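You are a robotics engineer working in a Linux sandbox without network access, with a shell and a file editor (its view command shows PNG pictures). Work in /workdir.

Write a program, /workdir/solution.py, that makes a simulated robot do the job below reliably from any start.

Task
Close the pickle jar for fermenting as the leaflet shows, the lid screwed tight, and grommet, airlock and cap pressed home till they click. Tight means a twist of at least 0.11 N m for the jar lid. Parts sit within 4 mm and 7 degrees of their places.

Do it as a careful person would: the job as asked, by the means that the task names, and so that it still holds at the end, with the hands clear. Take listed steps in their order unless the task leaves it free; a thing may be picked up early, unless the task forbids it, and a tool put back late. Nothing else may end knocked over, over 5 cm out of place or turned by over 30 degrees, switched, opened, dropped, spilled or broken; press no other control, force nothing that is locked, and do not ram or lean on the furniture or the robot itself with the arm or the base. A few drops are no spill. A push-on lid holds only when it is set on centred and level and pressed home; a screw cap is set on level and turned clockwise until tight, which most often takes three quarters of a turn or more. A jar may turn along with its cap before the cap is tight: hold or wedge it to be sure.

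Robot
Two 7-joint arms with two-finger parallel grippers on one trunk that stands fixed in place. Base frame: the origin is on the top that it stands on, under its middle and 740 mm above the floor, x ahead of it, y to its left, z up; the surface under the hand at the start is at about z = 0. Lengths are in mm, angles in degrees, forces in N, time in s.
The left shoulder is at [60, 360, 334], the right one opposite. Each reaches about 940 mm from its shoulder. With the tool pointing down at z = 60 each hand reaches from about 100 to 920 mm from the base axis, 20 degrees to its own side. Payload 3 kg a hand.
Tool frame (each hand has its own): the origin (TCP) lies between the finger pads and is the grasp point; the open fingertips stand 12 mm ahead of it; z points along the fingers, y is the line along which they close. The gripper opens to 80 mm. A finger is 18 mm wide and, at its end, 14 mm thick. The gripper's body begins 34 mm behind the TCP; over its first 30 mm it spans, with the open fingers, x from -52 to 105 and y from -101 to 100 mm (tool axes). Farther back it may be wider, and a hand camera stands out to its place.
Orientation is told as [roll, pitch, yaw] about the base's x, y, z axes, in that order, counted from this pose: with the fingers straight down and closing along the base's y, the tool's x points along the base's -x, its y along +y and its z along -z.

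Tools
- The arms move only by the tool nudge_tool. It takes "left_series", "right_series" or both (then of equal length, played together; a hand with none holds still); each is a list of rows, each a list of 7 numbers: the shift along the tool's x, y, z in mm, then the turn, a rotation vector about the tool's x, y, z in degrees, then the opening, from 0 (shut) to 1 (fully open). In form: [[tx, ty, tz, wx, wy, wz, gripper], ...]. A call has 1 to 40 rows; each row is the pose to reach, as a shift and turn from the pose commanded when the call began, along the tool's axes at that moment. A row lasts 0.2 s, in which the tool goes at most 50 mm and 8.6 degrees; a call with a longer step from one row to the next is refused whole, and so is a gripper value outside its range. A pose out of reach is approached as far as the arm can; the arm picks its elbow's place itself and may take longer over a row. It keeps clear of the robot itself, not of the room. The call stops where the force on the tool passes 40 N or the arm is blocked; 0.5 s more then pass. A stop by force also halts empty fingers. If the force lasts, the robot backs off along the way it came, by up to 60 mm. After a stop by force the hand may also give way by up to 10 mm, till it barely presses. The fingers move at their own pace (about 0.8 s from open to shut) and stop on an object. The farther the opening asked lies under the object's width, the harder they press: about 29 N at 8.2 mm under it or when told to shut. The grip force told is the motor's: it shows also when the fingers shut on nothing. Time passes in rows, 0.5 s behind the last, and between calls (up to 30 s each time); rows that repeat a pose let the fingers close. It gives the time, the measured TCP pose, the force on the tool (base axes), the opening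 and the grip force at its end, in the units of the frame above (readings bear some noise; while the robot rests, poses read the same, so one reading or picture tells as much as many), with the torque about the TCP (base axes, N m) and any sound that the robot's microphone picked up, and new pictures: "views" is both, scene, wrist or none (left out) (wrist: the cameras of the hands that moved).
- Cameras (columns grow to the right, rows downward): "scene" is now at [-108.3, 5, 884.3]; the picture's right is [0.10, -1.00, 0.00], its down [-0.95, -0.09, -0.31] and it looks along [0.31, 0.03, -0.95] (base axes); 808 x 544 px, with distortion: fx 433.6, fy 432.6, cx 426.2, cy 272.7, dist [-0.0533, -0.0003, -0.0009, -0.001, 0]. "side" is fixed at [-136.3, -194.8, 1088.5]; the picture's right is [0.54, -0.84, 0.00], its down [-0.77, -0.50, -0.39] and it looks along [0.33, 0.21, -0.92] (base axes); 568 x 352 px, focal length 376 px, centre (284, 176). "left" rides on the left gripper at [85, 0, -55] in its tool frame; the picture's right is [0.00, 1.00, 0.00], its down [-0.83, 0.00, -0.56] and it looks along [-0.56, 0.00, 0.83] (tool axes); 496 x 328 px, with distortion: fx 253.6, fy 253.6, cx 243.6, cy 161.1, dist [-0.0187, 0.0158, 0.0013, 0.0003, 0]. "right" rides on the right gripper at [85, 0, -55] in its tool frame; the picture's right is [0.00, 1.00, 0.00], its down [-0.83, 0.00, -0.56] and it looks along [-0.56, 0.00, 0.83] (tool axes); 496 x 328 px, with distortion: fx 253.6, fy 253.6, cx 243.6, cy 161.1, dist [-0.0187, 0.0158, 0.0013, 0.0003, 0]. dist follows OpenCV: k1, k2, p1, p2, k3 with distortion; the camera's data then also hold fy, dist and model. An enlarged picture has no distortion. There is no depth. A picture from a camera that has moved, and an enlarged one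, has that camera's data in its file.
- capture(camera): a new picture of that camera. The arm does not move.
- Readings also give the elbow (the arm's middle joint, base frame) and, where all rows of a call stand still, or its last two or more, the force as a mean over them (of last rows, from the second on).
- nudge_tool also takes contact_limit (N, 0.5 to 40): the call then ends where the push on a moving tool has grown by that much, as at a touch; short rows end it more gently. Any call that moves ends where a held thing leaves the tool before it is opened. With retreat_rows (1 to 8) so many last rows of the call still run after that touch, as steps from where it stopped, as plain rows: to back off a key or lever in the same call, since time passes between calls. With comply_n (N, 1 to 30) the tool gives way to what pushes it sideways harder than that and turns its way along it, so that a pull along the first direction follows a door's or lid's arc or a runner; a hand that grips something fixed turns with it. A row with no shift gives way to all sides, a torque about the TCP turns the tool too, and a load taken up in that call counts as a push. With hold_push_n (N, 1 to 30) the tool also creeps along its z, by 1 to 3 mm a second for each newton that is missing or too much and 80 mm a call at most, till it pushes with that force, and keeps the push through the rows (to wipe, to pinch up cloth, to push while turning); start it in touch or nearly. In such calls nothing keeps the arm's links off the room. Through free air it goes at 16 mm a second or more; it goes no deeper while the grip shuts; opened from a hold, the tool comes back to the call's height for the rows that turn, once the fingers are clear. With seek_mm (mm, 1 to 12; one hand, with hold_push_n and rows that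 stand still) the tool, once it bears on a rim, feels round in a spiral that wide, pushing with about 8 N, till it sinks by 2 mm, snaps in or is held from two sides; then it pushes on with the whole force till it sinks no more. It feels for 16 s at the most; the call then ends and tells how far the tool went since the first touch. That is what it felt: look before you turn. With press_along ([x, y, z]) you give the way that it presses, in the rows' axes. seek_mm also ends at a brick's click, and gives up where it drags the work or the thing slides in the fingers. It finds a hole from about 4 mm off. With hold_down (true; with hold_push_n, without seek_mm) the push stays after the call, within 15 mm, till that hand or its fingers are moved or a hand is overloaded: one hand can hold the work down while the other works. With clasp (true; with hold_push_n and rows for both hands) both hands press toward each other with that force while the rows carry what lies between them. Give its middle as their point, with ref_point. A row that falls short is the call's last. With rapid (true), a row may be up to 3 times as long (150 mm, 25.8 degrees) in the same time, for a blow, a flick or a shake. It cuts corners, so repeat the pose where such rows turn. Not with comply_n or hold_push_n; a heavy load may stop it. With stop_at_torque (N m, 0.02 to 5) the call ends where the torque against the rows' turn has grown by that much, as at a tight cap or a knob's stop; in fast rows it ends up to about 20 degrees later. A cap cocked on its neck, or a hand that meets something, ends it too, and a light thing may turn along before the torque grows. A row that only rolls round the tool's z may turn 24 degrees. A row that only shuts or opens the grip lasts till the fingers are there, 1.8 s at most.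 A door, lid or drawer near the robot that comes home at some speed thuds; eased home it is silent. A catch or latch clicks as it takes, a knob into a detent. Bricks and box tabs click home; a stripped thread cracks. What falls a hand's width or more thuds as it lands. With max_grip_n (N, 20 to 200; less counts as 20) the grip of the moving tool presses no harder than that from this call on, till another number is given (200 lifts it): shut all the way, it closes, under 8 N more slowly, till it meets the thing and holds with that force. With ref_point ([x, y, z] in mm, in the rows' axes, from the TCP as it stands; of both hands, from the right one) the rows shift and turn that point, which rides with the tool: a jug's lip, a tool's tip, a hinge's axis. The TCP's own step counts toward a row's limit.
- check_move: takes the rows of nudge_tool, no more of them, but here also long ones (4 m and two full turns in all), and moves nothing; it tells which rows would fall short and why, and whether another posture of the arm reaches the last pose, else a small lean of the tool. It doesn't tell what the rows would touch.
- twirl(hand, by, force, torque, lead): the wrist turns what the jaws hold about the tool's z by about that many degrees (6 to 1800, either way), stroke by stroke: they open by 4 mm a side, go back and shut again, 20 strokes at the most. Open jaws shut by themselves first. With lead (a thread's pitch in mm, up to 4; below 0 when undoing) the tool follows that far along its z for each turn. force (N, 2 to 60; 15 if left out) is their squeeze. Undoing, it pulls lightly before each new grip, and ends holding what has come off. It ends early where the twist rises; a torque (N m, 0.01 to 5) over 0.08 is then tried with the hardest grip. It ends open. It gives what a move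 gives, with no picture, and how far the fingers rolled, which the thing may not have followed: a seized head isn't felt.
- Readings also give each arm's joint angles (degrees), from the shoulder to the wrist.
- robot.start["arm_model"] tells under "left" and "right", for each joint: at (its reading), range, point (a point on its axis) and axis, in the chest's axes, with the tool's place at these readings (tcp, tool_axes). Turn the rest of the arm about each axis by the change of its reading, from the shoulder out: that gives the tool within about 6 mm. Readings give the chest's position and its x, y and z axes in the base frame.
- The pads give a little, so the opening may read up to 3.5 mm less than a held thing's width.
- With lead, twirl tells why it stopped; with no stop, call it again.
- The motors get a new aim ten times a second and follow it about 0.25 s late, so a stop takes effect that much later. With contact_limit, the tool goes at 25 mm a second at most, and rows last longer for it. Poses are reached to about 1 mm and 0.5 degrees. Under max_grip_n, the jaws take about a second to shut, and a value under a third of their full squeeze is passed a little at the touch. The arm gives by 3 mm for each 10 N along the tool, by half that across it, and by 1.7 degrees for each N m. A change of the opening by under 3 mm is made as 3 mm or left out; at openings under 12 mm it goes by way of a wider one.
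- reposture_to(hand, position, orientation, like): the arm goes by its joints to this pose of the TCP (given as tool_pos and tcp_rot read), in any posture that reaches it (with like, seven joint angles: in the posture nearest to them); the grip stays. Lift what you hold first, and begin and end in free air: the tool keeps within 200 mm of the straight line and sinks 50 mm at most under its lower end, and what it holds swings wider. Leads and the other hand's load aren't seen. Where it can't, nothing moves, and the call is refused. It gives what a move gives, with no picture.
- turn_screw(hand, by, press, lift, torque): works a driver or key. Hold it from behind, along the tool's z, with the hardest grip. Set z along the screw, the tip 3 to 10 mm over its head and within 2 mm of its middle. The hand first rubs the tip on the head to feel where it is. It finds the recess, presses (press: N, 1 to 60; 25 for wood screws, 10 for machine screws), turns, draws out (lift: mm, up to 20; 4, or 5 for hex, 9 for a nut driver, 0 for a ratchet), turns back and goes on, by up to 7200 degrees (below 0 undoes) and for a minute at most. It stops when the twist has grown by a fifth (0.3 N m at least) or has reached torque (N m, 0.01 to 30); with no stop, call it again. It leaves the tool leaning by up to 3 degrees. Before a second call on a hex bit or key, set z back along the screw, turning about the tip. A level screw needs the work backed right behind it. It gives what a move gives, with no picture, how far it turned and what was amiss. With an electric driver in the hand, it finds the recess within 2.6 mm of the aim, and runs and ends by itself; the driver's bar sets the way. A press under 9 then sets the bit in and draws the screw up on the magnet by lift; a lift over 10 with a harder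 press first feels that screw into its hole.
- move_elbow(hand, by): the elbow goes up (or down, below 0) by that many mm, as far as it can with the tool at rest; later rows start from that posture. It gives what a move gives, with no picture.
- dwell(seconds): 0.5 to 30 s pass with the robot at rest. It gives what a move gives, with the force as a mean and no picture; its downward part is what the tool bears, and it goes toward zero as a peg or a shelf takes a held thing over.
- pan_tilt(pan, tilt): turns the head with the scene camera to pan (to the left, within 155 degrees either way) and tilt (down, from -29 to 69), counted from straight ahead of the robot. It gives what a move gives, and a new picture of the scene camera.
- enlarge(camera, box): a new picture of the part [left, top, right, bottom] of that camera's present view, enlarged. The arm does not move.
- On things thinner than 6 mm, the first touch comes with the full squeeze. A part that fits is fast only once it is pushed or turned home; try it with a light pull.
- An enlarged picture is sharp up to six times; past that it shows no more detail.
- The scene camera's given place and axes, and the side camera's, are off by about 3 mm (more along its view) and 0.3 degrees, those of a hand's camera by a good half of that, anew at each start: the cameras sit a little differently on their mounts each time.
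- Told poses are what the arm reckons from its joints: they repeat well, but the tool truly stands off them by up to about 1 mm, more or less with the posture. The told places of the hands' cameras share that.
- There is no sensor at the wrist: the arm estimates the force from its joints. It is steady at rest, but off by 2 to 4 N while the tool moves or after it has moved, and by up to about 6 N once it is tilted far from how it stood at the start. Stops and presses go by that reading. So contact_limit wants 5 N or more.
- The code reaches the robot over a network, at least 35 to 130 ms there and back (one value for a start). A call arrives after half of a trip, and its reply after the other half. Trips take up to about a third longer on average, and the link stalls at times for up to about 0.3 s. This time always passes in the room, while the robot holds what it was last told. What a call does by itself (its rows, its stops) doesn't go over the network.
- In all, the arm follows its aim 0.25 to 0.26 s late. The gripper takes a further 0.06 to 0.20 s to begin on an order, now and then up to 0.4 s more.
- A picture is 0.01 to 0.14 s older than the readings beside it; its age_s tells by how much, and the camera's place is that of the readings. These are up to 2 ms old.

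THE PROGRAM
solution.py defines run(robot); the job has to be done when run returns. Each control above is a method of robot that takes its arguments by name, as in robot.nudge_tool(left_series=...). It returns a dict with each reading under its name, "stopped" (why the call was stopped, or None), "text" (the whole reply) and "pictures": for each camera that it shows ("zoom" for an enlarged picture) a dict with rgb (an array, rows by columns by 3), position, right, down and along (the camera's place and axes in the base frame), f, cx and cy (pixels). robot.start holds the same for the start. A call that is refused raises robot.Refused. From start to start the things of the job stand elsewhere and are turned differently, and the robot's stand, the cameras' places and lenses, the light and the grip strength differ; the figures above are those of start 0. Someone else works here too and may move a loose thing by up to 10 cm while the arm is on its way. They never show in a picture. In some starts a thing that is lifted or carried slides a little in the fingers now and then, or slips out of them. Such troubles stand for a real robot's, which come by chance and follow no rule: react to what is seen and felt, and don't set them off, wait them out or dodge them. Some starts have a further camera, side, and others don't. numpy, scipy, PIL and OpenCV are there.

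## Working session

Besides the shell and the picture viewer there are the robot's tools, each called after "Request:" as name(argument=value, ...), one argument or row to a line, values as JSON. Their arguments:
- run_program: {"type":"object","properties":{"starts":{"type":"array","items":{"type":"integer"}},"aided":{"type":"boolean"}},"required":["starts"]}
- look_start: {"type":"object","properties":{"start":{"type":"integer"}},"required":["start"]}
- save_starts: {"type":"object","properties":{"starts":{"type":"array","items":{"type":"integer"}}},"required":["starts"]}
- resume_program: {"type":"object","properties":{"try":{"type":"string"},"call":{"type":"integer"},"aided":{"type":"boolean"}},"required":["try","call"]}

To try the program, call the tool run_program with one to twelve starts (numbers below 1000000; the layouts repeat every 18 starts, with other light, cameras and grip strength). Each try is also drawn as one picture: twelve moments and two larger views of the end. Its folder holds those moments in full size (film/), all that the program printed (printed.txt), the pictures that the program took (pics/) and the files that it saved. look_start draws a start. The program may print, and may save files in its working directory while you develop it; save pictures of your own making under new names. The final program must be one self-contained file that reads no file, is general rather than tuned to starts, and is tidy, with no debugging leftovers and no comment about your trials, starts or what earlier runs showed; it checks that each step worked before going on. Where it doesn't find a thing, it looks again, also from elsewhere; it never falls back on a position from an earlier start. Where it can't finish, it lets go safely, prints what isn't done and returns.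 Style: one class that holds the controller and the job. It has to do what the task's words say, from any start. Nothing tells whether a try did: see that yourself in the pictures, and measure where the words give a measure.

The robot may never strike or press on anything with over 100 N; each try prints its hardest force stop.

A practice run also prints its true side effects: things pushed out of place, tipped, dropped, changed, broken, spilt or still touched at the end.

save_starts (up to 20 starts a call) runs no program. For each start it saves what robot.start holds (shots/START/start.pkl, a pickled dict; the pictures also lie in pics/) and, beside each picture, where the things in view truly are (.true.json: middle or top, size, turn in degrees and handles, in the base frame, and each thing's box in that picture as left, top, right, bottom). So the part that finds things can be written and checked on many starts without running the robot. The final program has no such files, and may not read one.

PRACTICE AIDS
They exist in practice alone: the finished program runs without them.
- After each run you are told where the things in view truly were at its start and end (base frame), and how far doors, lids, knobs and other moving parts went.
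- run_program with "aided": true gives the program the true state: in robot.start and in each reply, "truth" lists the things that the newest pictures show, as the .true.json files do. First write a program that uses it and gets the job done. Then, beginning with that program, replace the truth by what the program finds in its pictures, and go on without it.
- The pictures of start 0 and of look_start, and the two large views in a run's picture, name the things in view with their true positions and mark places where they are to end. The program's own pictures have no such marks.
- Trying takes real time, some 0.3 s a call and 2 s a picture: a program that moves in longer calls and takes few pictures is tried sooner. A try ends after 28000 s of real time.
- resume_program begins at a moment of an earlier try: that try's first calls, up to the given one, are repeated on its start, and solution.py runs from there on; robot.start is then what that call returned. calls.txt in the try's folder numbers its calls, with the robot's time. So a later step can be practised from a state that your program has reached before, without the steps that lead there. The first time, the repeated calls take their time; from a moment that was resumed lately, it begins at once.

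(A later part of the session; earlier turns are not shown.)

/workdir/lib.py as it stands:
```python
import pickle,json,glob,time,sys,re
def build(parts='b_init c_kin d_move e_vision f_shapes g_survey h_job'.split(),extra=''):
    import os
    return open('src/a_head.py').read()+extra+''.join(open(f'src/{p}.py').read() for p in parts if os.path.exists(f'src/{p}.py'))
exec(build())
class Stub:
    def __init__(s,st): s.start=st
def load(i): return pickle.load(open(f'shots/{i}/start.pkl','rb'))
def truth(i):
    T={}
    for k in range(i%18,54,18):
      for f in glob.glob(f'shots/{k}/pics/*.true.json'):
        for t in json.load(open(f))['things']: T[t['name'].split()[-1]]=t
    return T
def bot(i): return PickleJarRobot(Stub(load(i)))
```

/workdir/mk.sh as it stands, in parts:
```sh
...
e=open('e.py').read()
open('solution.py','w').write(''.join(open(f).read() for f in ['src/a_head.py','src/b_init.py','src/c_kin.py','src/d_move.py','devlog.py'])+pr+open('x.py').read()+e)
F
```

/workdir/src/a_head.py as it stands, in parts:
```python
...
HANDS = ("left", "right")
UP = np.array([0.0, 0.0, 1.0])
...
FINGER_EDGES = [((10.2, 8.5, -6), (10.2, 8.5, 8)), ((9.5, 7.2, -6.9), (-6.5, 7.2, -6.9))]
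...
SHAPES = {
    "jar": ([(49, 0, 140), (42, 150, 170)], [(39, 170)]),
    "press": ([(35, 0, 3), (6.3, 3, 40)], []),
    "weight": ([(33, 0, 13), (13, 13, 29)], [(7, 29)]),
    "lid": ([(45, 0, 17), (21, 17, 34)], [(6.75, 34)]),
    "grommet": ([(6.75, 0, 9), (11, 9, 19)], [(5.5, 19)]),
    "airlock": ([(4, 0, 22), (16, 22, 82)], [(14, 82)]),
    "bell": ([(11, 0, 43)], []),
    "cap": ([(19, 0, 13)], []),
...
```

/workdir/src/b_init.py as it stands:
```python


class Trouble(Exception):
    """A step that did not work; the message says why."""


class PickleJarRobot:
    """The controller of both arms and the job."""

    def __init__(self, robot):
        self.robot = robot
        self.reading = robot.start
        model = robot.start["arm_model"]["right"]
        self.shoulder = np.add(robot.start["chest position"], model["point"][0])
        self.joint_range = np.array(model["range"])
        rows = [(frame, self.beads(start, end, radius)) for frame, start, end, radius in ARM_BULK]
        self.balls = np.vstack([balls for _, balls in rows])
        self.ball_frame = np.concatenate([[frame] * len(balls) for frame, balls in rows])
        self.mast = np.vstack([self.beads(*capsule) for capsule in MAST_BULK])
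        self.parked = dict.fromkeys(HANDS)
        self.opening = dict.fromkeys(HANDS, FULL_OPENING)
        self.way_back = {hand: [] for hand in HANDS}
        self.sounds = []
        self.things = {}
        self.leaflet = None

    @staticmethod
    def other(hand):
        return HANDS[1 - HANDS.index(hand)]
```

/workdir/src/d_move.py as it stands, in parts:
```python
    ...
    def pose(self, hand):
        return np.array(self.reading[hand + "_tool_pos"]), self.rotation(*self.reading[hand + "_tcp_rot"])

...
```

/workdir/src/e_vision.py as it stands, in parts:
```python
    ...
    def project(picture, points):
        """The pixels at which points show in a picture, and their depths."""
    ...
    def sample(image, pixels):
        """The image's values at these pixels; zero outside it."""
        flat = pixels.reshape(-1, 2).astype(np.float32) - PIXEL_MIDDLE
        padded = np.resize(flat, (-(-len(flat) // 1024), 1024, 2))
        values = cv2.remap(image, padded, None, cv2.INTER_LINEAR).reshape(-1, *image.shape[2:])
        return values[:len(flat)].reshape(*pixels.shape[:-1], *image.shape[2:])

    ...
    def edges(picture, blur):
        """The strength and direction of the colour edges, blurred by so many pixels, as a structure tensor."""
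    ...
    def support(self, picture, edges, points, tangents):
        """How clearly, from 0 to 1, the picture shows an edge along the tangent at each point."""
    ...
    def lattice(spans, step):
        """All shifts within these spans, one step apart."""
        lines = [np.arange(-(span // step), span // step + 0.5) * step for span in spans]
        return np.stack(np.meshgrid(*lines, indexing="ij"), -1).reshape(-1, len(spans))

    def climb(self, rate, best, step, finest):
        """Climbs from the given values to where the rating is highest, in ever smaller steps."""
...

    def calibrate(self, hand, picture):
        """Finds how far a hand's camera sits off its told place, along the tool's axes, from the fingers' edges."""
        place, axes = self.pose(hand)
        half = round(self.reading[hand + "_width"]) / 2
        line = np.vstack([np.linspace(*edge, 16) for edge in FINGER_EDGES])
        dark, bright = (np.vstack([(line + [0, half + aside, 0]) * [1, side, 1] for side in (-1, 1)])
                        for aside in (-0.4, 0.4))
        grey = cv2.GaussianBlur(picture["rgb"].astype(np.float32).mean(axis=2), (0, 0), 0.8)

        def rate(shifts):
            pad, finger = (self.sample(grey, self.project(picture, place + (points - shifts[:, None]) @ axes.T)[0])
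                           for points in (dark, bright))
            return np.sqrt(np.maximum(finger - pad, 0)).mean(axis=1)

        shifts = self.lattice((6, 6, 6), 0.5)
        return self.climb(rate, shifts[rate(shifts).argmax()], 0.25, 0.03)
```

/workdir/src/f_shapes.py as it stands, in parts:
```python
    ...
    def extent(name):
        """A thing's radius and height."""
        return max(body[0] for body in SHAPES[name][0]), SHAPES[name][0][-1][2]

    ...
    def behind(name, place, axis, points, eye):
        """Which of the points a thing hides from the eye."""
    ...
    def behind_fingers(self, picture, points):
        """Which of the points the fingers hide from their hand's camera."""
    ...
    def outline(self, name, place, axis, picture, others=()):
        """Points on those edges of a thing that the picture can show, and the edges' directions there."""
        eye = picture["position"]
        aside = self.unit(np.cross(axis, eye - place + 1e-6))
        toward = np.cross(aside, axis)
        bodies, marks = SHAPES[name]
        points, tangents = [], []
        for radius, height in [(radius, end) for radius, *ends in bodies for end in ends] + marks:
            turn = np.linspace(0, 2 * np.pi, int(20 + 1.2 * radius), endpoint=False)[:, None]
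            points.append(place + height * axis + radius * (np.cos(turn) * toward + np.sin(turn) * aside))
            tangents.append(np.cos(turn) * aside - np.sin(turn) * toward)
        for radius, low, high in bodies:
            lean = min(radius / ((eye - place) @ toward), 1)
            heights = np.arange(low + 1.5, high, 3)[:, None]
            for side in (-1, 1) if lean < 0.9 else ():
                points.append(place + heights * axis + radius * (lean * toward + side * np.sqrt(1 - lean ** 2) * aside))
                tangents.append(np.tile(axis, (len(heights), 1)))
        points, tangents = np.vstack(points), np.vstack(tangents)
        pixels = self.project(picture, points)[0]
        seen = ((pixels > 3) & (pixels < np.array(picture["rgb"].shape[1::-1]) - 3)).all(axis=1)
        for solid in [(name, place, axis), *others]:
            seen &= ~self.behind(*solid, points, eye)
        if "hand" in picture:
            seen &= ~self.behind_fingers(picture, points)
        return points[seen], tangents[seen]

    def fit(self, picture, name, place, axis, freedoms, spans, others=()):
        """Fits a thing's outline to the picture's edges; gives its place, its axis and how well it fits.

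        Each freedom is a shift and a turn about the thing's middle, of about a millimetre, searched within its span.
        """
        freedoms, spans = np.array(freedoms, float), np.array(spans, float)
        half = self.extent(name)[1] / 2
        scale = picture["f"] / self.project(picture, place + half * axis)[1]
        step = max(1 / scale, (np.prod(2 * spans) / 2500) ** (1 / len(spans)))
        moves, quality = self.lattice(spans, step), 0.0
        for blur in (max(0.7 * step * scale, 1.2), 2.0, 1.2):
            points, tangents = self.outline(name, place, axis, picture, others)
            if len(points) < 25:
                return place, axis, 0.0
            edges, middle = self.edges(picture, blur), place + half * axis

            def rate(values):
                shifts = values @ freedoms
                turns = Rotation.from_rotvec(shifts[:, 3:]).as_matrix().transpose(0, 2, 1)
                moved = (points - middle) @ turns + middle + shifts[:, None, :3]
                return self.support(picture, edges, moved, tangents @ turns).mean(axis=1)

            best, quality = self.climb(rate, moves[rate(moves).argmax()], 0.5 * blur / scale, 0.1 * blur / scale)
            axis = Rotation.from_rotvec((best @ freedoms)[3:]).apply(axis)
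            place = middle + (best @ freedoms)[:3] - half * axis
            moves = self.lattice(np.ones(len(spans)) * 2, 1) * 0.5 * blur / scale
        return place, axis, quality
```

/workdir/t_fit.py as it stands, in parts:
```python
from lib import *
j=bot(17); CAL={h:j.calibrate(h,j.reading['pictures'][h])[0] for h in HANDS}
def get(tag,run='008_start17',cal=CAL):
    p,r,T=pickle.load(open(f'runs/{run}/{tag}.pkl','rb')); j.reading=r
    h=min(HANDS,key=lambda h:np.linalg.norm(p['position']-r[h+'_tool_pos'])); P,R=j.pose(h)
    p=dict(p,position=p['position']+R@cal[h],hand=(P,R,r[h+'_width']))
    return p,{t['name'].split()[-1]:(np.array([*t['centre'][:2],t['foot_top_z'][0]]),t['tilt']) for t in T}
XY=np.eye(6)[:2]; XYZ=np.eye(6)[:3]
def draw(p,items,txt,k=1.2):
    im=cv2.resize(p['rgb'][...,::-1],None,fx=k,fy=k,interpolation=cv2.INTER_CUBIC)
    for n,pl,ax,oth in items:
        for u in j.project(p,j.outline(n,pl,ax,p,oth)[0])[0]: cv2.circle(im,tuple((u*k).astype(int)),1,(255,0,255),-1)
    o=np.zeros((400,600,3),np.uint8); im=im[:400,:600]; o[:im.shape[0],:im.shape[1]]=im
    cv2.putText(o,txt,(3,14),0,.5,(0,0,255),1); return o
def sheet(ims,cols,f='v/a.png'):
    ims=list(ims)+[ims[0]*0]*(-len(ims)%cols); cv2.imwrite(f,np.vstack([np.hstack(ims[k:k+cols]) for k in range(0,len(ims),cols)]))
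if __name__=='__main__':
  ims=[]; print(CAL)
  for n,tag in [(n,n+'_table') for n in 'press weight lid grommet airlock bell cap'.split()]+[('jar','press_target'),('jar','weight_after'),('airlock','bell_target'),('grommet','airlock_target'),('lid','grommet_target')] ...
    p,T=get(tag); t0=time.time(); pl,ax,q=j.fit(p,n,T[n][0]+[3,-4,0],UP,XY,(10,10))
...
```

View /workdir/v/a.png

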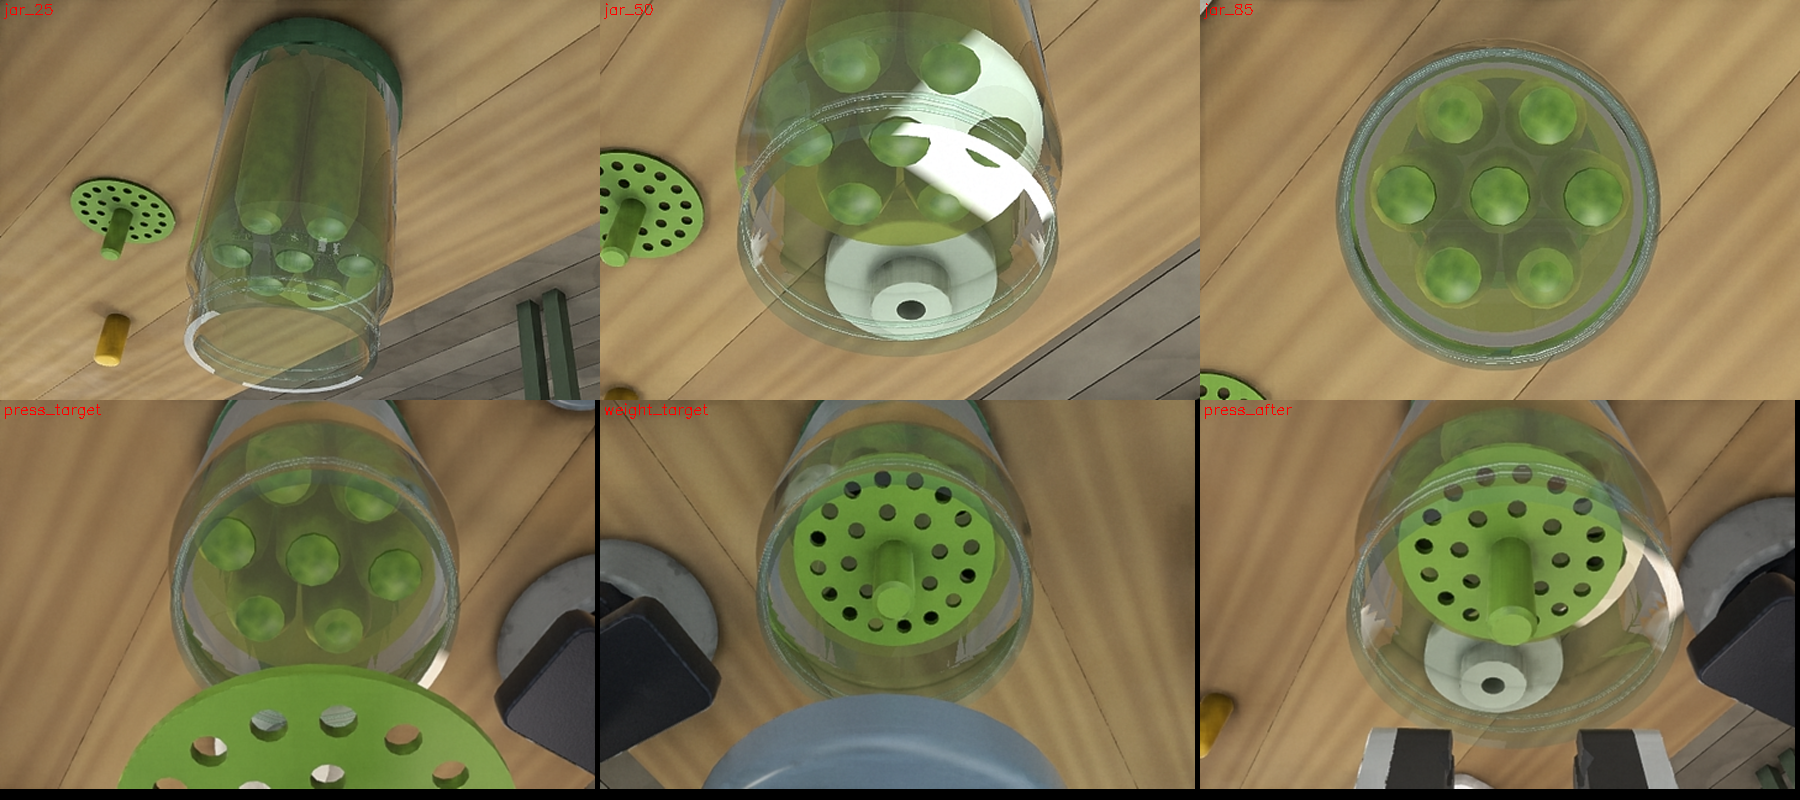

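```bash
cd /workdir && cat > t.py <<'E'
from t_fit import *
j8=bot(8); C8={h:j8.calibrate(h,j8.reading['pictures'][h])[0] for h in HANDS}
pics=[]
for tag in ['jar_25','jar_50','jar_85']:
    p,r=pickle.load(open(f'runs/005_start8/{tag}.pkl','rb')); j.reading=r
    h=min(HANDS,key=lambda h:np.linalg.norm(p['position']-r[h+'_tool_pos'])); P,R=j.pose(h)
    pics.append((dict(p,position=p['position']+R@C8[h]),np.array([404,225,0.])))
pics.append((get('press_target')[0],np.array([178,1,0.])))
t=np.linspace(0,2*np.pi,24,endpoint=False); C=np.c_[np.cos(t),np.sin(t),0*t]; Tn=np.c_[-np.sin(t),np.cos(t),0*t]
from scipy.optimize import minimize
def hexpts(c,yaw,R,r,z):
    a=np.radians(yaw+np.arange(6)*60); cs=np.r_[[[0,0,0]],np.c_[np.cos(a),np.sin(a),0*a]*R]
    return (cs[:,None]+C*r+[*c,z]).reshape(-1,3),np.tile(Tn,(7,1))
def sc(k,e,v,sh): return j.support(pics[k][0],e,*hexpts(pics[k][1][:2]+v[:2],v[2],*sh)).mean()
E2=[j.edges(p,2.5) for p,_ in pics]; E1=[j.edges(p,1.2) for p,_ in pics]; sh=np.array([30,9,125.]); V=[]
for k in range(4):
    g=[(x,y,a) for x in range(-3,4) for y in range(-3,4) for a in range(0,60,3)]; V.append(np.array(max(g,key=lambda v:sc(k,E2[k],np.array(v),sh)),float))
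for E in (E2,E2,E1,E1):
    sh=minimize(lambda s:-sum(sc(k,E[k],V[k],s) for k in range(4)),sh,method='Powell').x
    V=[minimize(lambda v:-sc(k,E[k],v,sh),V[k],method='Nelder-Mead',options=dict(initial_simplex=V[k]+np.r_[[[0,0,0]],np.eye(3)*.5])).x for k in range(4)]
    print(sh.round(2),np.round(V,1).tolist(),[round(float(sc(k,E[k],V[k],sh)),2) for k in range(4)])
cs=[p[1]+[*v[:2],0] for p,v in zip(pics,V)]
P=[p for p,_ in pics]
for tag in ['weight_target','press_after','weight_after','lid_target']: P.append(get(tag)[0]); cs.append(cs[3])
t=np.linspace(0,2*np.pi,90,endpoint=False); C=np.c_[np.cos(t),np.sin(t),0*t]; Tn=np.c_[-np.sin(t),np.cos(t),0*t]
rr,zz=np.meshgrid(np.arange(34,52,.25),np.arange(178,112,-.25)); ims=[]
for p,c in zip(P,cs):
    s=j.support(p,j.edges(p,1.2),c+rr[...,None,None]*C+zz[...,None,None]*UP,Tn).mean(-1); ims.append(s)
ims.append(np.mean(ims,0)); o=np.hstack([cv2.resize(np.clip(s*(600 if k<8 else 900),0,255).astype(np.uint8),None,fx=2.5,fy=2.5) for k,s in enumerate(ims)])
o=cv2.applyColorMap(o,cv2.COLORMAP_JET)
for z in range(120,180,10): cv2.putText(o,str(z),(0,int((178-z)*10)+4),0,.4,(255,255,255),1)
cv2.imwrite('v/a.png',o)
from scipy.ndimage import maximum_filter
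m=ims[-1]; pk=np.argwhere((m==maximum_filter(m,7))); print(sorted([(round(float(m[a,b]),2),float(rr[a,b]),float(zz[a,b])) for a,b in pk])[::-1][:12])
E
python3 t.py
```

```text
[ 28.57   8.89 124.1 ] [[-3.2, 3.2, 39.1], [-1.7, 1.1, 39.6], [0.1, -0.5, 39.6], [-1.1, -2.5, 19.5]] [0.37, 0.41, 0.57, 0.48]
[ 28.57   8.89 124.1 ] [[-3.2, 3.2, 39.1], [-1.7, 1.1, 39.6], [0.1, -0.5, 39.6], [-1.1, -2.5, 19.5]] [0.37, 0.41, 0.57, 0.48]
[ 28.56   8.85 124.21] [[-2.9, 3.0, 39.1], [-1.6, 1.2, 39.7], [0.1, -0.6, 39.7], [-1.2, -2.4, 19.4]] [0.31, 0.37, 0.53, 0.43]
[ 28.59   8.8  124.21] [[-2.9, 3.1, 39.0], [-1.5, 1.2, 40.1], [0.1, -0.6, 39.7], [-1.2, -2.4, 19.5]] [0.31, 0.38, 0.53, 0.43]
[(0.39, 40.25, 172.25), (0.36, 42.5, 124.0), (0.35, 41.5, 162.75), (0.34, 41.5, 165.5), (0.34, 41.25, 160.75), (0.33, 41.0, 169.5), (0.32, 36.75, 172.25), (0.29, 46.0, 138.0), (0.29, 39.5, 159.5), (0.29, 39.0, 162.25), (0.29, 38.75, 165.25), (0.28, 38.5, 167.5)]
```

```bash
cd /workdir && sed -i 's/sh=np.array(\[30,9,125.\])/sh=np.array([29,9,121.])/' t.py && python3 t.py
```

```text
[ 28.99   9.   121.09] [[-0.8, -0.3, 39.1], [-0.3, -0.6, 39.8], [0.3, -0.7, 39.5], [-1.7, -1.6, 19.5]] [0.37, 0.41, 0.57, 0.48]
[ 28.99   9.   121.09] [[-0.8, -0.3, 39.1], [-0.3, -0.6, 39.8], [0.3, -0.7, 39.5], [-1.7, -1.6, 19.5]] [0.37, 0.41, 0.57, 0.48]
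[ 28.97   8.9  121.24] [[-0.7, -0.3, 38.9], [-0.2, -0.4, 39.9], [0.3, -0.8, 39.7], [-1.8, -1.5, 19.5]] [0.31, 0.38, 0.53, 0.43]
[ 28.97   8.9  121.24] [[-0.7, -0.3, 38.9], [-0.1, -0.5, 40.1], [0.3, -0.8, 39.7], [-1.8, -1.5, 19.5]] [0.31, 0.38, 0.53, 0.43]
[(0.41, 40.75, 170.25), (0.38, 43.25, 121.0), (0.36, 42.25, 160.5), (0.36, 42.0, 163.5), (0.35, 41.5, 167.0), (0.34, 37.25, 170.0), (0.33, 41.75, 158.75), (0.31, 46.75, 135.5), (0.31, 40.0, 157.25), (0.31, 39.75, 160.25), (0.3, 39.25, 163.25), (0.28, 38.25, 158.75)]
```

View /workdir/v/a.png

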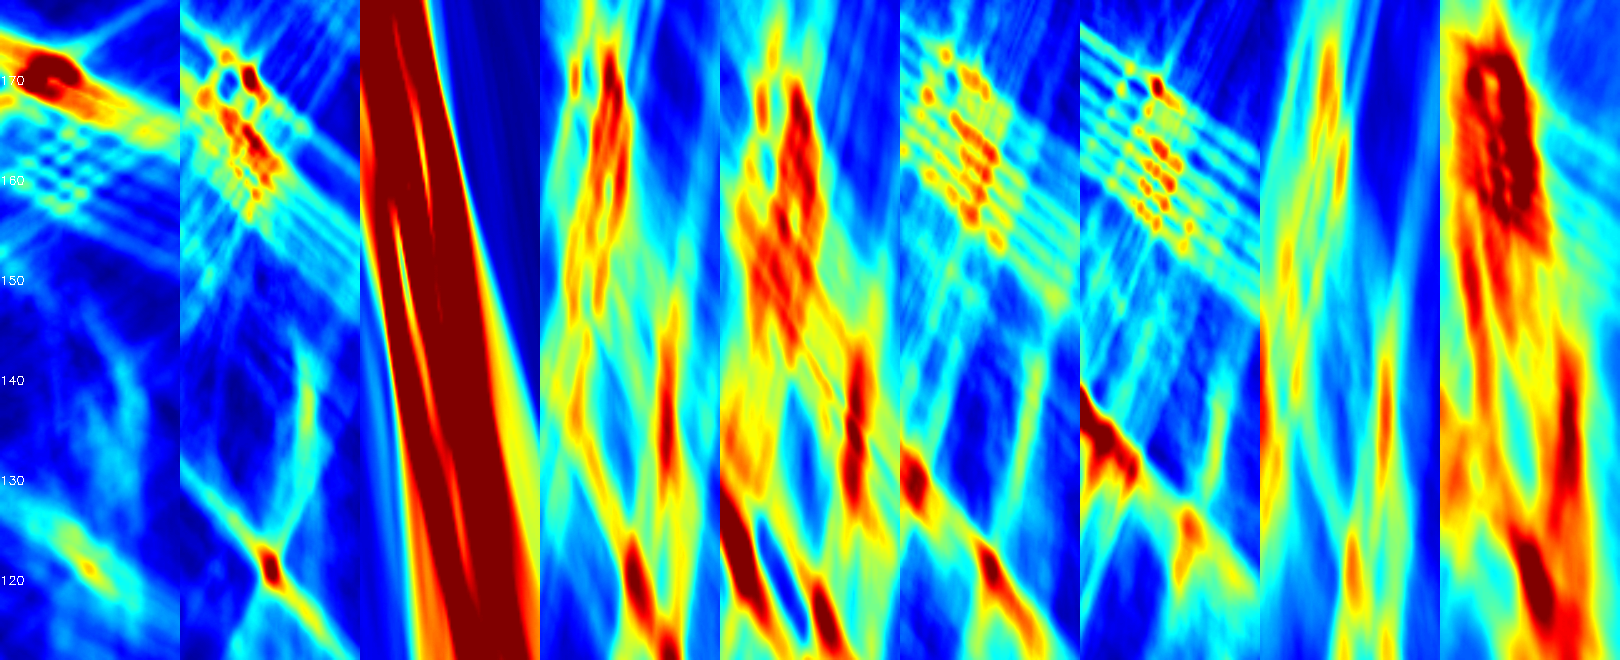

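```bash
cd /workdir && python3 - <<'E'
s=open('src/a_head.py').read()
s=s.replace('''"jar": ([(49, 0, 140), (42, 150, 170)], [(39, 170)]),''','''"jar": ([(49, 0, 12), (46.8, 12, 136), (40.75, 150, 170)],
            [(37.25, 170), (42, 163.5), (42.2, 160.5), (43.25, 121), (8.9, 121)]),''')
s=s.replace('[(4, 0, 22), (16, 22, 82)]','[(4, 0, 28), (16, 28, 82)]').replace('[(11, 0, 43)]','[(11, 2, 43)]').replace('[(6.75, 34)]','[(7.3, 34)]')
open('src/a_head.py','w').write(s)
s=open('src/f_shapes.py').read()
a=s.index("        points, tangents = [], []"); b=s.index("    def fit(")
s=s[:a]+'''        points, tangents = [], []
        for radius, low, high in bodies:
            lean = min(radius / ((eye - place) @ toward), 1)
            heights = np.arange(low + 1.5, high, 3)[:, None]
            for side in (-1, 1) if lean < 0.9 else ():
                points.append(place + heights * axis + radius * (lean * toward + side * np.sqrt(1 - lean ** 2) * aside))
                tangents.append(np.tile(axis, (len(heights), 1)))
        for radius, height in [(radius, end) for radius, *ends in bodies for end in ends] + marks:
            turn = np.linspace(0, 2 * np.pi, int(30 + radius), endpoint=False)[:, None]
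            points.append(place + height * axis + radius * (np.cos(turn) * toward + np.sin(turn) * aside))
            tangents.append(np.cos(turn) * aside - np.sin(turn) * toward)
        opaque = sum(map(len, points[:-len(marks)] if name == "jar" else points))
        points, tangents = np.vstack(points), np.vstack(tangents)
        pixels = self.project(picture, points)[0]
        seen = ((pixels > 3) & (pixels < np.array(picture["rgb"].shape[1::-1]) - 3)).all(axis=1)
        seen[:opaque] &= ~self.behind(name, place, axis, points[:opaque], eye)
        for solid in others:
            seen &= ~self.behind(*solid, points, eye)
        if "hand" in picture:
            seen &= ~self.behind_fingers(picture, points)
        return points[seen], tangents[seen]

'''+s[b:]
open('src/f_shapes.py','w').write(s)
E
cat > t_shape.py <<'E'
from t_fit import *
from scipy.optimize import least_squares
GZ=dict(press=40,weight=28,lid=30,grommet=23,airlock=76,bell=46,cap=14)
def heldfree(R,n):
    L=max(j.extent(n)[0],j.extent(n)[1]/2); return [np.r_[R[:,0],0,0,0],np.r_[R[:,2],0,0,0],np.r_[0,0,0,R[:,1]/L],np.r_[R[:,1],0,0,0]]
USE=dict(press=['weight_target','press_after'],weight=['weight_after','lid_target'],lid=['lid_after','grommet_target','grommet_after'],grommet=['grommet_after','airlock_target'],airlock=['airlock_after','bell_target','bell_after','cap_target'],bell=[],cap=[])
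def samples(n):
    S=[]
    for tag in [n+'_table']+USE[n]:
        p,T=get(tag); S.append([tag,p,T[n][0],UP,XY,(5,5)])
    p,T=get(n+'_held'); P,R,w=p['hand']; S.append([n+'_held',p,P+R[:,2]*GZ[n],-R[:,2],heldfree(R,n),(3,3,2,1)])
    return S
def refine(n,S):
    # Gauss-Newton on normal distances to nearest edges, shape+poses
    bodies,marks=SHAPES[n]; nb=len(bodies)
    prim=[(0,i,k) for i in range(nb) for k in (1,2)]+[(1,i,1) for i in range(len(marks))]
    sh=np.r_[np.ravel(bodies),np.ravel(marks)].astype(float); sh0=sh.copy()
    def setsh(v): SHAPES[n]=([tuple(b) for b in v[:3*nb].reshape(-1,3)],[tuple(m) for m in v[3*nb:].reshape(-1,2)])
    E=[j.edges(s[1],1.5) for s in S]
    def tot():
        t=0
        for s,e in zip(S,E):
            pts,tg=j.outline(n,s[2],s[3],s[1]); t+=j.support(s[1],e,pts,tg).mean()
        return t
    for it,st in enumerate([.6,.6,.4,.4,.3,.2,.2,.1,.1]):
        for s in S: s[2],s[3],q=j.fit(s[1],n,s[2],s[3],s[4],s[5] if it==0 else np.minimum(s[5],.6))
        for k in range(len(sh)):
            c=[]
            for d in (0,-1,1,-2,2,-4,4):
                v=sh.copy(); v[k]+=d*st; setsh(v); c.append((tot()-.004*abs(v[k]-sh0[k]),d))
            sh[k]+=max(c)[1]*st; setsh(sh)
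    print(n,[tuple(np.round(b,1).tolist()) for b in SHAPES[n][0]],[tuple(np.round(b,1).tolist()) for b in SHAPES[n][1]])
if __name__=='__main__':
  ims=[]
  for n in GZ:
    S=samples(n); P0=[s[2] for s in S]; refine(n,S)
    for s,p0 in zip(S,P0):
        pl,ax,q=j.fit(s[1],n,s[2],s[3],s[4],np.minimum(s[5],.6)); R=s[1]['hand'][1]
        txt=f'{s[0]} {((pl-p0)@R).round(1)} t{np.degrees(ax@R[:,0]):.1f} q{q:.2f}'; print('   ',txt)
        if s is S[-1]: ims.append(draw(s[1],[(n,pl,ax,())],txt))
  for tag in('press_target','lid_target'):
    p,T=get(tag); n=tag[:-7]; P,R,w=p['hand']; oth=[(n,P+R[:,2]*GZ[n],UP)]+([('weight',T['weight'][0],UP),('press',T['press'][0],UP)] if n=='lid' else [])
    pl,ax,q=j.fit(p,'jar',T['jar'][0]+[8,-9,0],UP,XY,(25,25),oth); ims.append(draw(p,[('jar',pl,ax,oth)],f'{(pl-T["jar"][0]).round(1)} {q:.2f}'))
  sheet(ims,3)
E
time python3 t_shape.py
```

```text
press [(35.0, 3.1, 3.1), (6.3, 2.6, 39.4)] []
    press_table [-0.2  1.3 -0. ] t-0.1 q0.63
    weight_target [ 0.3 -1.2  0. ] t0.1 q0.54
    press_after [0.2 1.  0. ] t0.1 q0.53
    press_held [ 0.9  1.4 -1.5] t0.9 q0.64
weight [(32.8, 1.3, 13.4), (13.0, 13.0, 28.5)] [(7.3, 29.2)]
    weight_table [-0.  -1.5 -0. ] t0.1 q0.57
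    weight_after [ 0.2 -1.1 -0. ] t0.0 q0.49
    lid_target [ 0.1  1.2 -0. ] t0.0 q0.42
    weight_held [ 0.7 -1.4 -0.8] t-1.5 q0.54
lid [(45.1, 1.7, 16.3), (20.8, 15.3, 34.5)] [(7.3, 35.1)]
    lid_table [0.3 1.3 0. ] t0.0 q0.58
    lid_after [ 0.3  0.4 -0. ] t-0.3 q0.56
    grommet_target [0.7 1.6 0. ] t-0.0 q0.55
    grommet_after [ 1.1  1.6 -0. ] t-0.2 q0.37
    lid_held [1.  0.9 0.1] t0.7 q0.56
grommet [(6.8, 0.0, 9.0), (11.5, 8.4, 17.8)] [(5.5, 17.4)]
    grommet_table [-0.1  1.5 -0. ] t-0.1 q0.70
    grommet_after [-0.6  1.5 -0. ] t-0.2 q0.69
    airlock_target [-0.6 -1.3  0. ] t-0.3 q0.68
    grommet_held [-1.5 -0.9 -1. ] t0.1 q0.32
airlock [(2.4, 1.0, 28.0), (16.0, 32.4, 81.9)] [(16.0, 81.9)]
    airlock_table [-0.2 -1.2 -0. ] t-0.3 q0.63
    airlock_after [-0.4 -1.4 -0. ] t0.0 q0.66
    bell_target [-0.4  1.8  0. ] t0.0 q0.60
    bell_after [ 0.   1.9 -0. ] t-0.1 q0.66
    cap_target [-1.  -1.1 -0. ] t0.4 q0.64
    airlock_held [-0.6 -1.   1.2] t-1.6 q0.50
bell [(10.9, 2.9, 43.0)] []
    bell_table [1.4 2.  0. ] t0.0 q0.58
    bell_held [ 0.6  1.2 -0. ] t1.2 q0.62
cap [(18.7, -0.2, 13.0)] []
    cap_table [-0.4 -1.  -0. ] t0.1 q0.56
    cap_held [ 0.3 -1.5  0.1] t-1.8 q0.57
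real	0m28.566s
user	0m28.391s
sys	0m0.420s
```

```bash
cd /workdir && cat > t.py <<'E'
from t_fit import *
print(CAL)
def rp(f):
    p=json.load(open(f+'.json')); p={k:(np.array(v) if isinstance(v,list) else v) for k,v in p.items()}; p['rgb']=cv2.imread(f+'.png')[...,::-1]; return p
for run in ['008_start17','010_start17']:
  j.reading=load(17)
  for h in HANDS: print(run,h,j.calibrate(h,rp(f'runs/{run}/pics/000_{h}')))
for tag in 'press weight lid grommet airlock bell cap'.split():
    p,r,T=pickle.load(open(f'runs/008_start17/{tag}_held.pkl','rb')); j.reading=r
    h=min(HANDS,key=lambda h:np.linalg.norm(p['position']-r[h+'_tool_pos'])); P,R=j.pose(h)
    print(tag,h,j.calibrate(h,p)[0].round(1),r[h+'_width'],((p['position']-P)@R).round(2),(np.array([p['right'],p['along']])@R).round(4).tolist())
s=load(17); j.reading=s
for h in HANDS:
    p=s['pictures'][h]; P,R=j.pose(h); print(h,((p['position']-P)@R).round(2),(np.array([p['right'],p['along']])@R).round(4).tolist(),p['cx'],p['cy'])
E
python3 t.py
```

```text
{'left': array([ 0.03125,  0.1875 , -0.375  ]), 'right': array([-1.78125, -2.15625,  1.53125])}
008_start17 left (array([ 0.03125,  0.1875 , -0.375  ]), np.float32(7.6730947))
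008_start17 right (array([-1.78125, -2.15625,  1.53125]), np.float32(8.029013))
010_start17 left (array([ 0.03125,  0.1875 , -0.375  ]), np.float32(7.6730947))
010_start17 right (array([-1.78125, -2.15625,  1.53125]), np.float32(8.029195))
press right [-4.5 -3.2  3.6] 11.7 [ 85.9    0.73 -55.95] [[0.0001, 1.0001, -0.0014], [-0.5634, 0.0012, 0.8261]]
weight left [-0.9  1.6  0.8] 25.6 [ 85.4   -0.55 -54.65] [[-0.0003, 1.0001, 0.0019], [-0.5622, -0.0018, 0.8271]]
lid right [-3.4 -2.9  2.6] 41.1 [ 85.94   0.2  -55.8 ] [[0.0015, 1.0001, -0.0016], [-0.564, 0.0022, 0.8257]]
grommet right [-5.5 -2.8  3.9] 14.2 [ 85.98   0.43 -55.9 ] [[0.0005, 0.9999, -0.0009], [-0.5626, 0.001, 0.8267]]
airlock left [-0.7  1.5  0.6] 31.0 [ 84.87  -0.61 -54.15] [[-0.001, 1.0, -0.002], [-0.5618, 0.0011, 0.8273]]
bell right [-4.6 -3.1  3.7] 21.4 [ 85.54   0.58 -55.9 ] [[0.0001, 1.0, -0.0019], [-0.5637, 0.0015, 0.826]]
cap left [-0.7  1.6  0.3] 36.9 [ 85.47  -0.78 -54.2 ] [[0.0011, 1.0, 0.0007], [-0.5636, 0.0, 0.8261]]
left [ 85.4   0.6 -54.1] [[0.0011, 1.0, -0.0001], [-0.5614, 0.0007, 0.8276]] 243.6 161.1
right [ 85.2   -0.45 -55.6 ] [[-0.0003, 1.0, -0.0], [-0.5608, -0.0001, 0.8279]] 243.6 161.1
```

```bash
cd /workdir
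python3 - <<'E'
s=open('src/e_vision.py').read()
a=s.index("    def calibrate(")
s=s[:a]+'''    def calibrate(self, hand, picture):
        """Finds a hand camera's true place on its gripper from the dark-to-bright edges of the open fingers."""
        place, axes = self.pose(hand)
        half = round(self.reading[hand + "_width"]) / 2
        line = np.vstack([np.linspace(*edge, 16) for edge in FINGER_EDGES])
        dark, bright = (np.vstack([(line + [0, half + aside, 0]) * [1, side, 1] for side in (-1, 1)])
                        for aside in (-0.4, 0.4))
        grey = cv2.GaussianBlur(picture["rgb"].astype(np.float32).mean(axis=2), (0, 0), 0.8)

        def rate(shifts):
            pad, finger = (self.sample(grey, self.project(picture, place + (points - shifts[:, None]) @ axes.T)[0])
                           for points in (dark, bright))
            return np.sqrt(np.maximum(finger - pad, 0)).mean(axis=1)

        shifts = self.lattice((7, 7, 7), 0.5)
        shift = self.climb(rate, shifts[rate(shifts).argmax()], 0.25, 0.03)[0]
        self.mounts[hand] = {key: np.asarray(picture[key]) @ axes for key in ("right", "down", "along")}
        self.mounts[hand]["position"] = (picture["position"] - place) @ axes + shift

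    def mounted(self, hand, picture):
        """A hand camera's picture with its calibrated place and the fingers that show in it."""
        place, axes = self.pose(hand)
        picture = dict(picture, **{key: axes @ vector for key, vector in self.mounts[hand].items()})
        return dict(picture, position=place + picture["position"], hand=(place, axes, self.reading[hand + "_width"]))
'''
open('src/e_vision.py','w').write(s)
s=open('src/b_init.py').read()
s=s.replace("        self.leaflet = None\n","        self.leaflet = None\n        self.mounts = {}\n")
open('src/b_init.py','w').write(s)
s=open('t_fit.py').read()
s=s.replace("CAL={h:j.calibrate(h,j.reading['pictures'][h])[0] for h in HANDS}","CAL=[j.calibrate(h,j.reading['pictures'][h]) for h in HANDS]")
s=s.replace("p=dict(p,position=p['position']+R@cal[h],hand=(P,R,r[h+'_width']))","p=j.mounted(h,p)")
open('t_fit.py','w').write(s)
s=open('src/a_head.py').read()
a=s.index('    "press": (['); b=s.index('}\nLEAFLET')
s=s[:a]+'''    "press": ([(35, 0.5, 3.1), (6.3, 3.1, 39.5)], []),
    "weight": ([(32.8, 1.3, 13.4), (13, 13.4, 28.5)], [(7.3, 29)]),
    "lid": ([(45.1, 1.5, 16.3), (20.8, 16.3, 34.3)], [(7.3, 34.3)]),
    "grommet": ([(6.8, 0, 9), (11.5, 9, 18.4)], [(5.5, 18)]),
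    "airlock": ([(4, 1, 32.4), (16, 32.4, 82)], [(14, 82)]),
    "bell": ([(10.9, 2.9, 43)], []),
    "cap": ([(18.7, 0, 13)], []),
'''+s[b:]
open('src/a_head.py','w').write(s)
s=open('t_shape.py').read()
s=s.replace("(0,-1,1,-2,2,-4,4)","(0,-1,1)").replace("[.6,.6,.4,.4,.3,.2,.2,.1,.1]","[.4,.3,.2,.2,.1,.1]")
open('t_shape.py','w').write(s)
E
time python3 t_shape.py
```

```text
press [(34.8, 1.8, 3.4), (6.3, 2.9, 39.3)] []
    press_table [-0.1  0.   0. ] t-0.1 q0.60
    weight_target [ 0.9  0.4 -0. ] t0.1 q0.50
    press_after [0. 0. 0.] t0.1 q0.50
    press_held [ 0.7  0.  -0.9] t0.3 q0.64
weight [(32.5, 1.3, 13.8), (13.0, 13.4, 28.4)] [(7.3, 29.2)]
    weight_table [ 1.2 -0.2  0. ] t0.1 q0.56
    weight_after [1.4 0.1 0. ] t0.0 q0.49
    lid_target [ 0.4  0.  -0. ] t0.0 q0.41
    weight_held [ 1.3  0.1 -0.5] t-1.8 q0.56
lid [(45.1, 1.7, 16.3), (20.8, 15.9, 34.5)] [(7.3, 35.2)]
    lid_table [0.6 0.2 0. ] t0.0 q0.58
    lid_after [ 1.1  0.2 -0. ] t-0.3 q0.56
    grommet_target [0.6 0.6 0. ] t-0.0 q0.55
    grommet_after [ 0.9  0.5 -0. ] t-0.2 q0.38
    lid_held [ 0.6 -0.1  0.6] t0.3 q0.56
grommet [(6.8, 0.4, 9.0), (11.4, 9.1, 18.4)] [(5.5, 18.0)]
    grommet_table [ 0.2  0.5 -0. ] t-0.1 q0.70
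    grommet_after [-0.4  0.4  0. ] t-0.2 q0.67
    airlock_target [ 0.  -0.2 -0. ] t-0.3 q0.68
    grommet_held [-2.2  2.4 -0. ] t0.8 q0.29
airlock [(2.8, 1.5, 32.4), (16.0, 32.4, 82.0)] [(14.0, 81.6)]
    airlock_table [ 0.1  0.1 -0. ] t-0.3 q0.59
    airlock_after [0.3 0.  0. ] t0.0 q0.63
    bell_target [0.2 0.3 0. ] t0.0 q0.56
    bell_after [ 0.1  0.7 -0. ] t-0.1 q0.62
    cap_target [-0.4  0.5 -0. ] t0.4 q0.60
    airlock_held [-0.3  0.2  1.7] t-1.6 q0.50
bell [(10.8, 3.8, 42.8)] []
    bell_table [1.4 1.2 0. ] t0.0 q0.62
    bell_held [ 1.9  0.  -0.2] t0.4 q0.62
cap [(18.7, 0.0, 13.1)] []
    cap_table [0.1 0.4 0. ] t0.1 q0.56
    cap_held [ 0.7 -0.   0.4] t-2.1 q0.60
real	0m17.992s
user	0m17.751s
sys	0m0.462s
```

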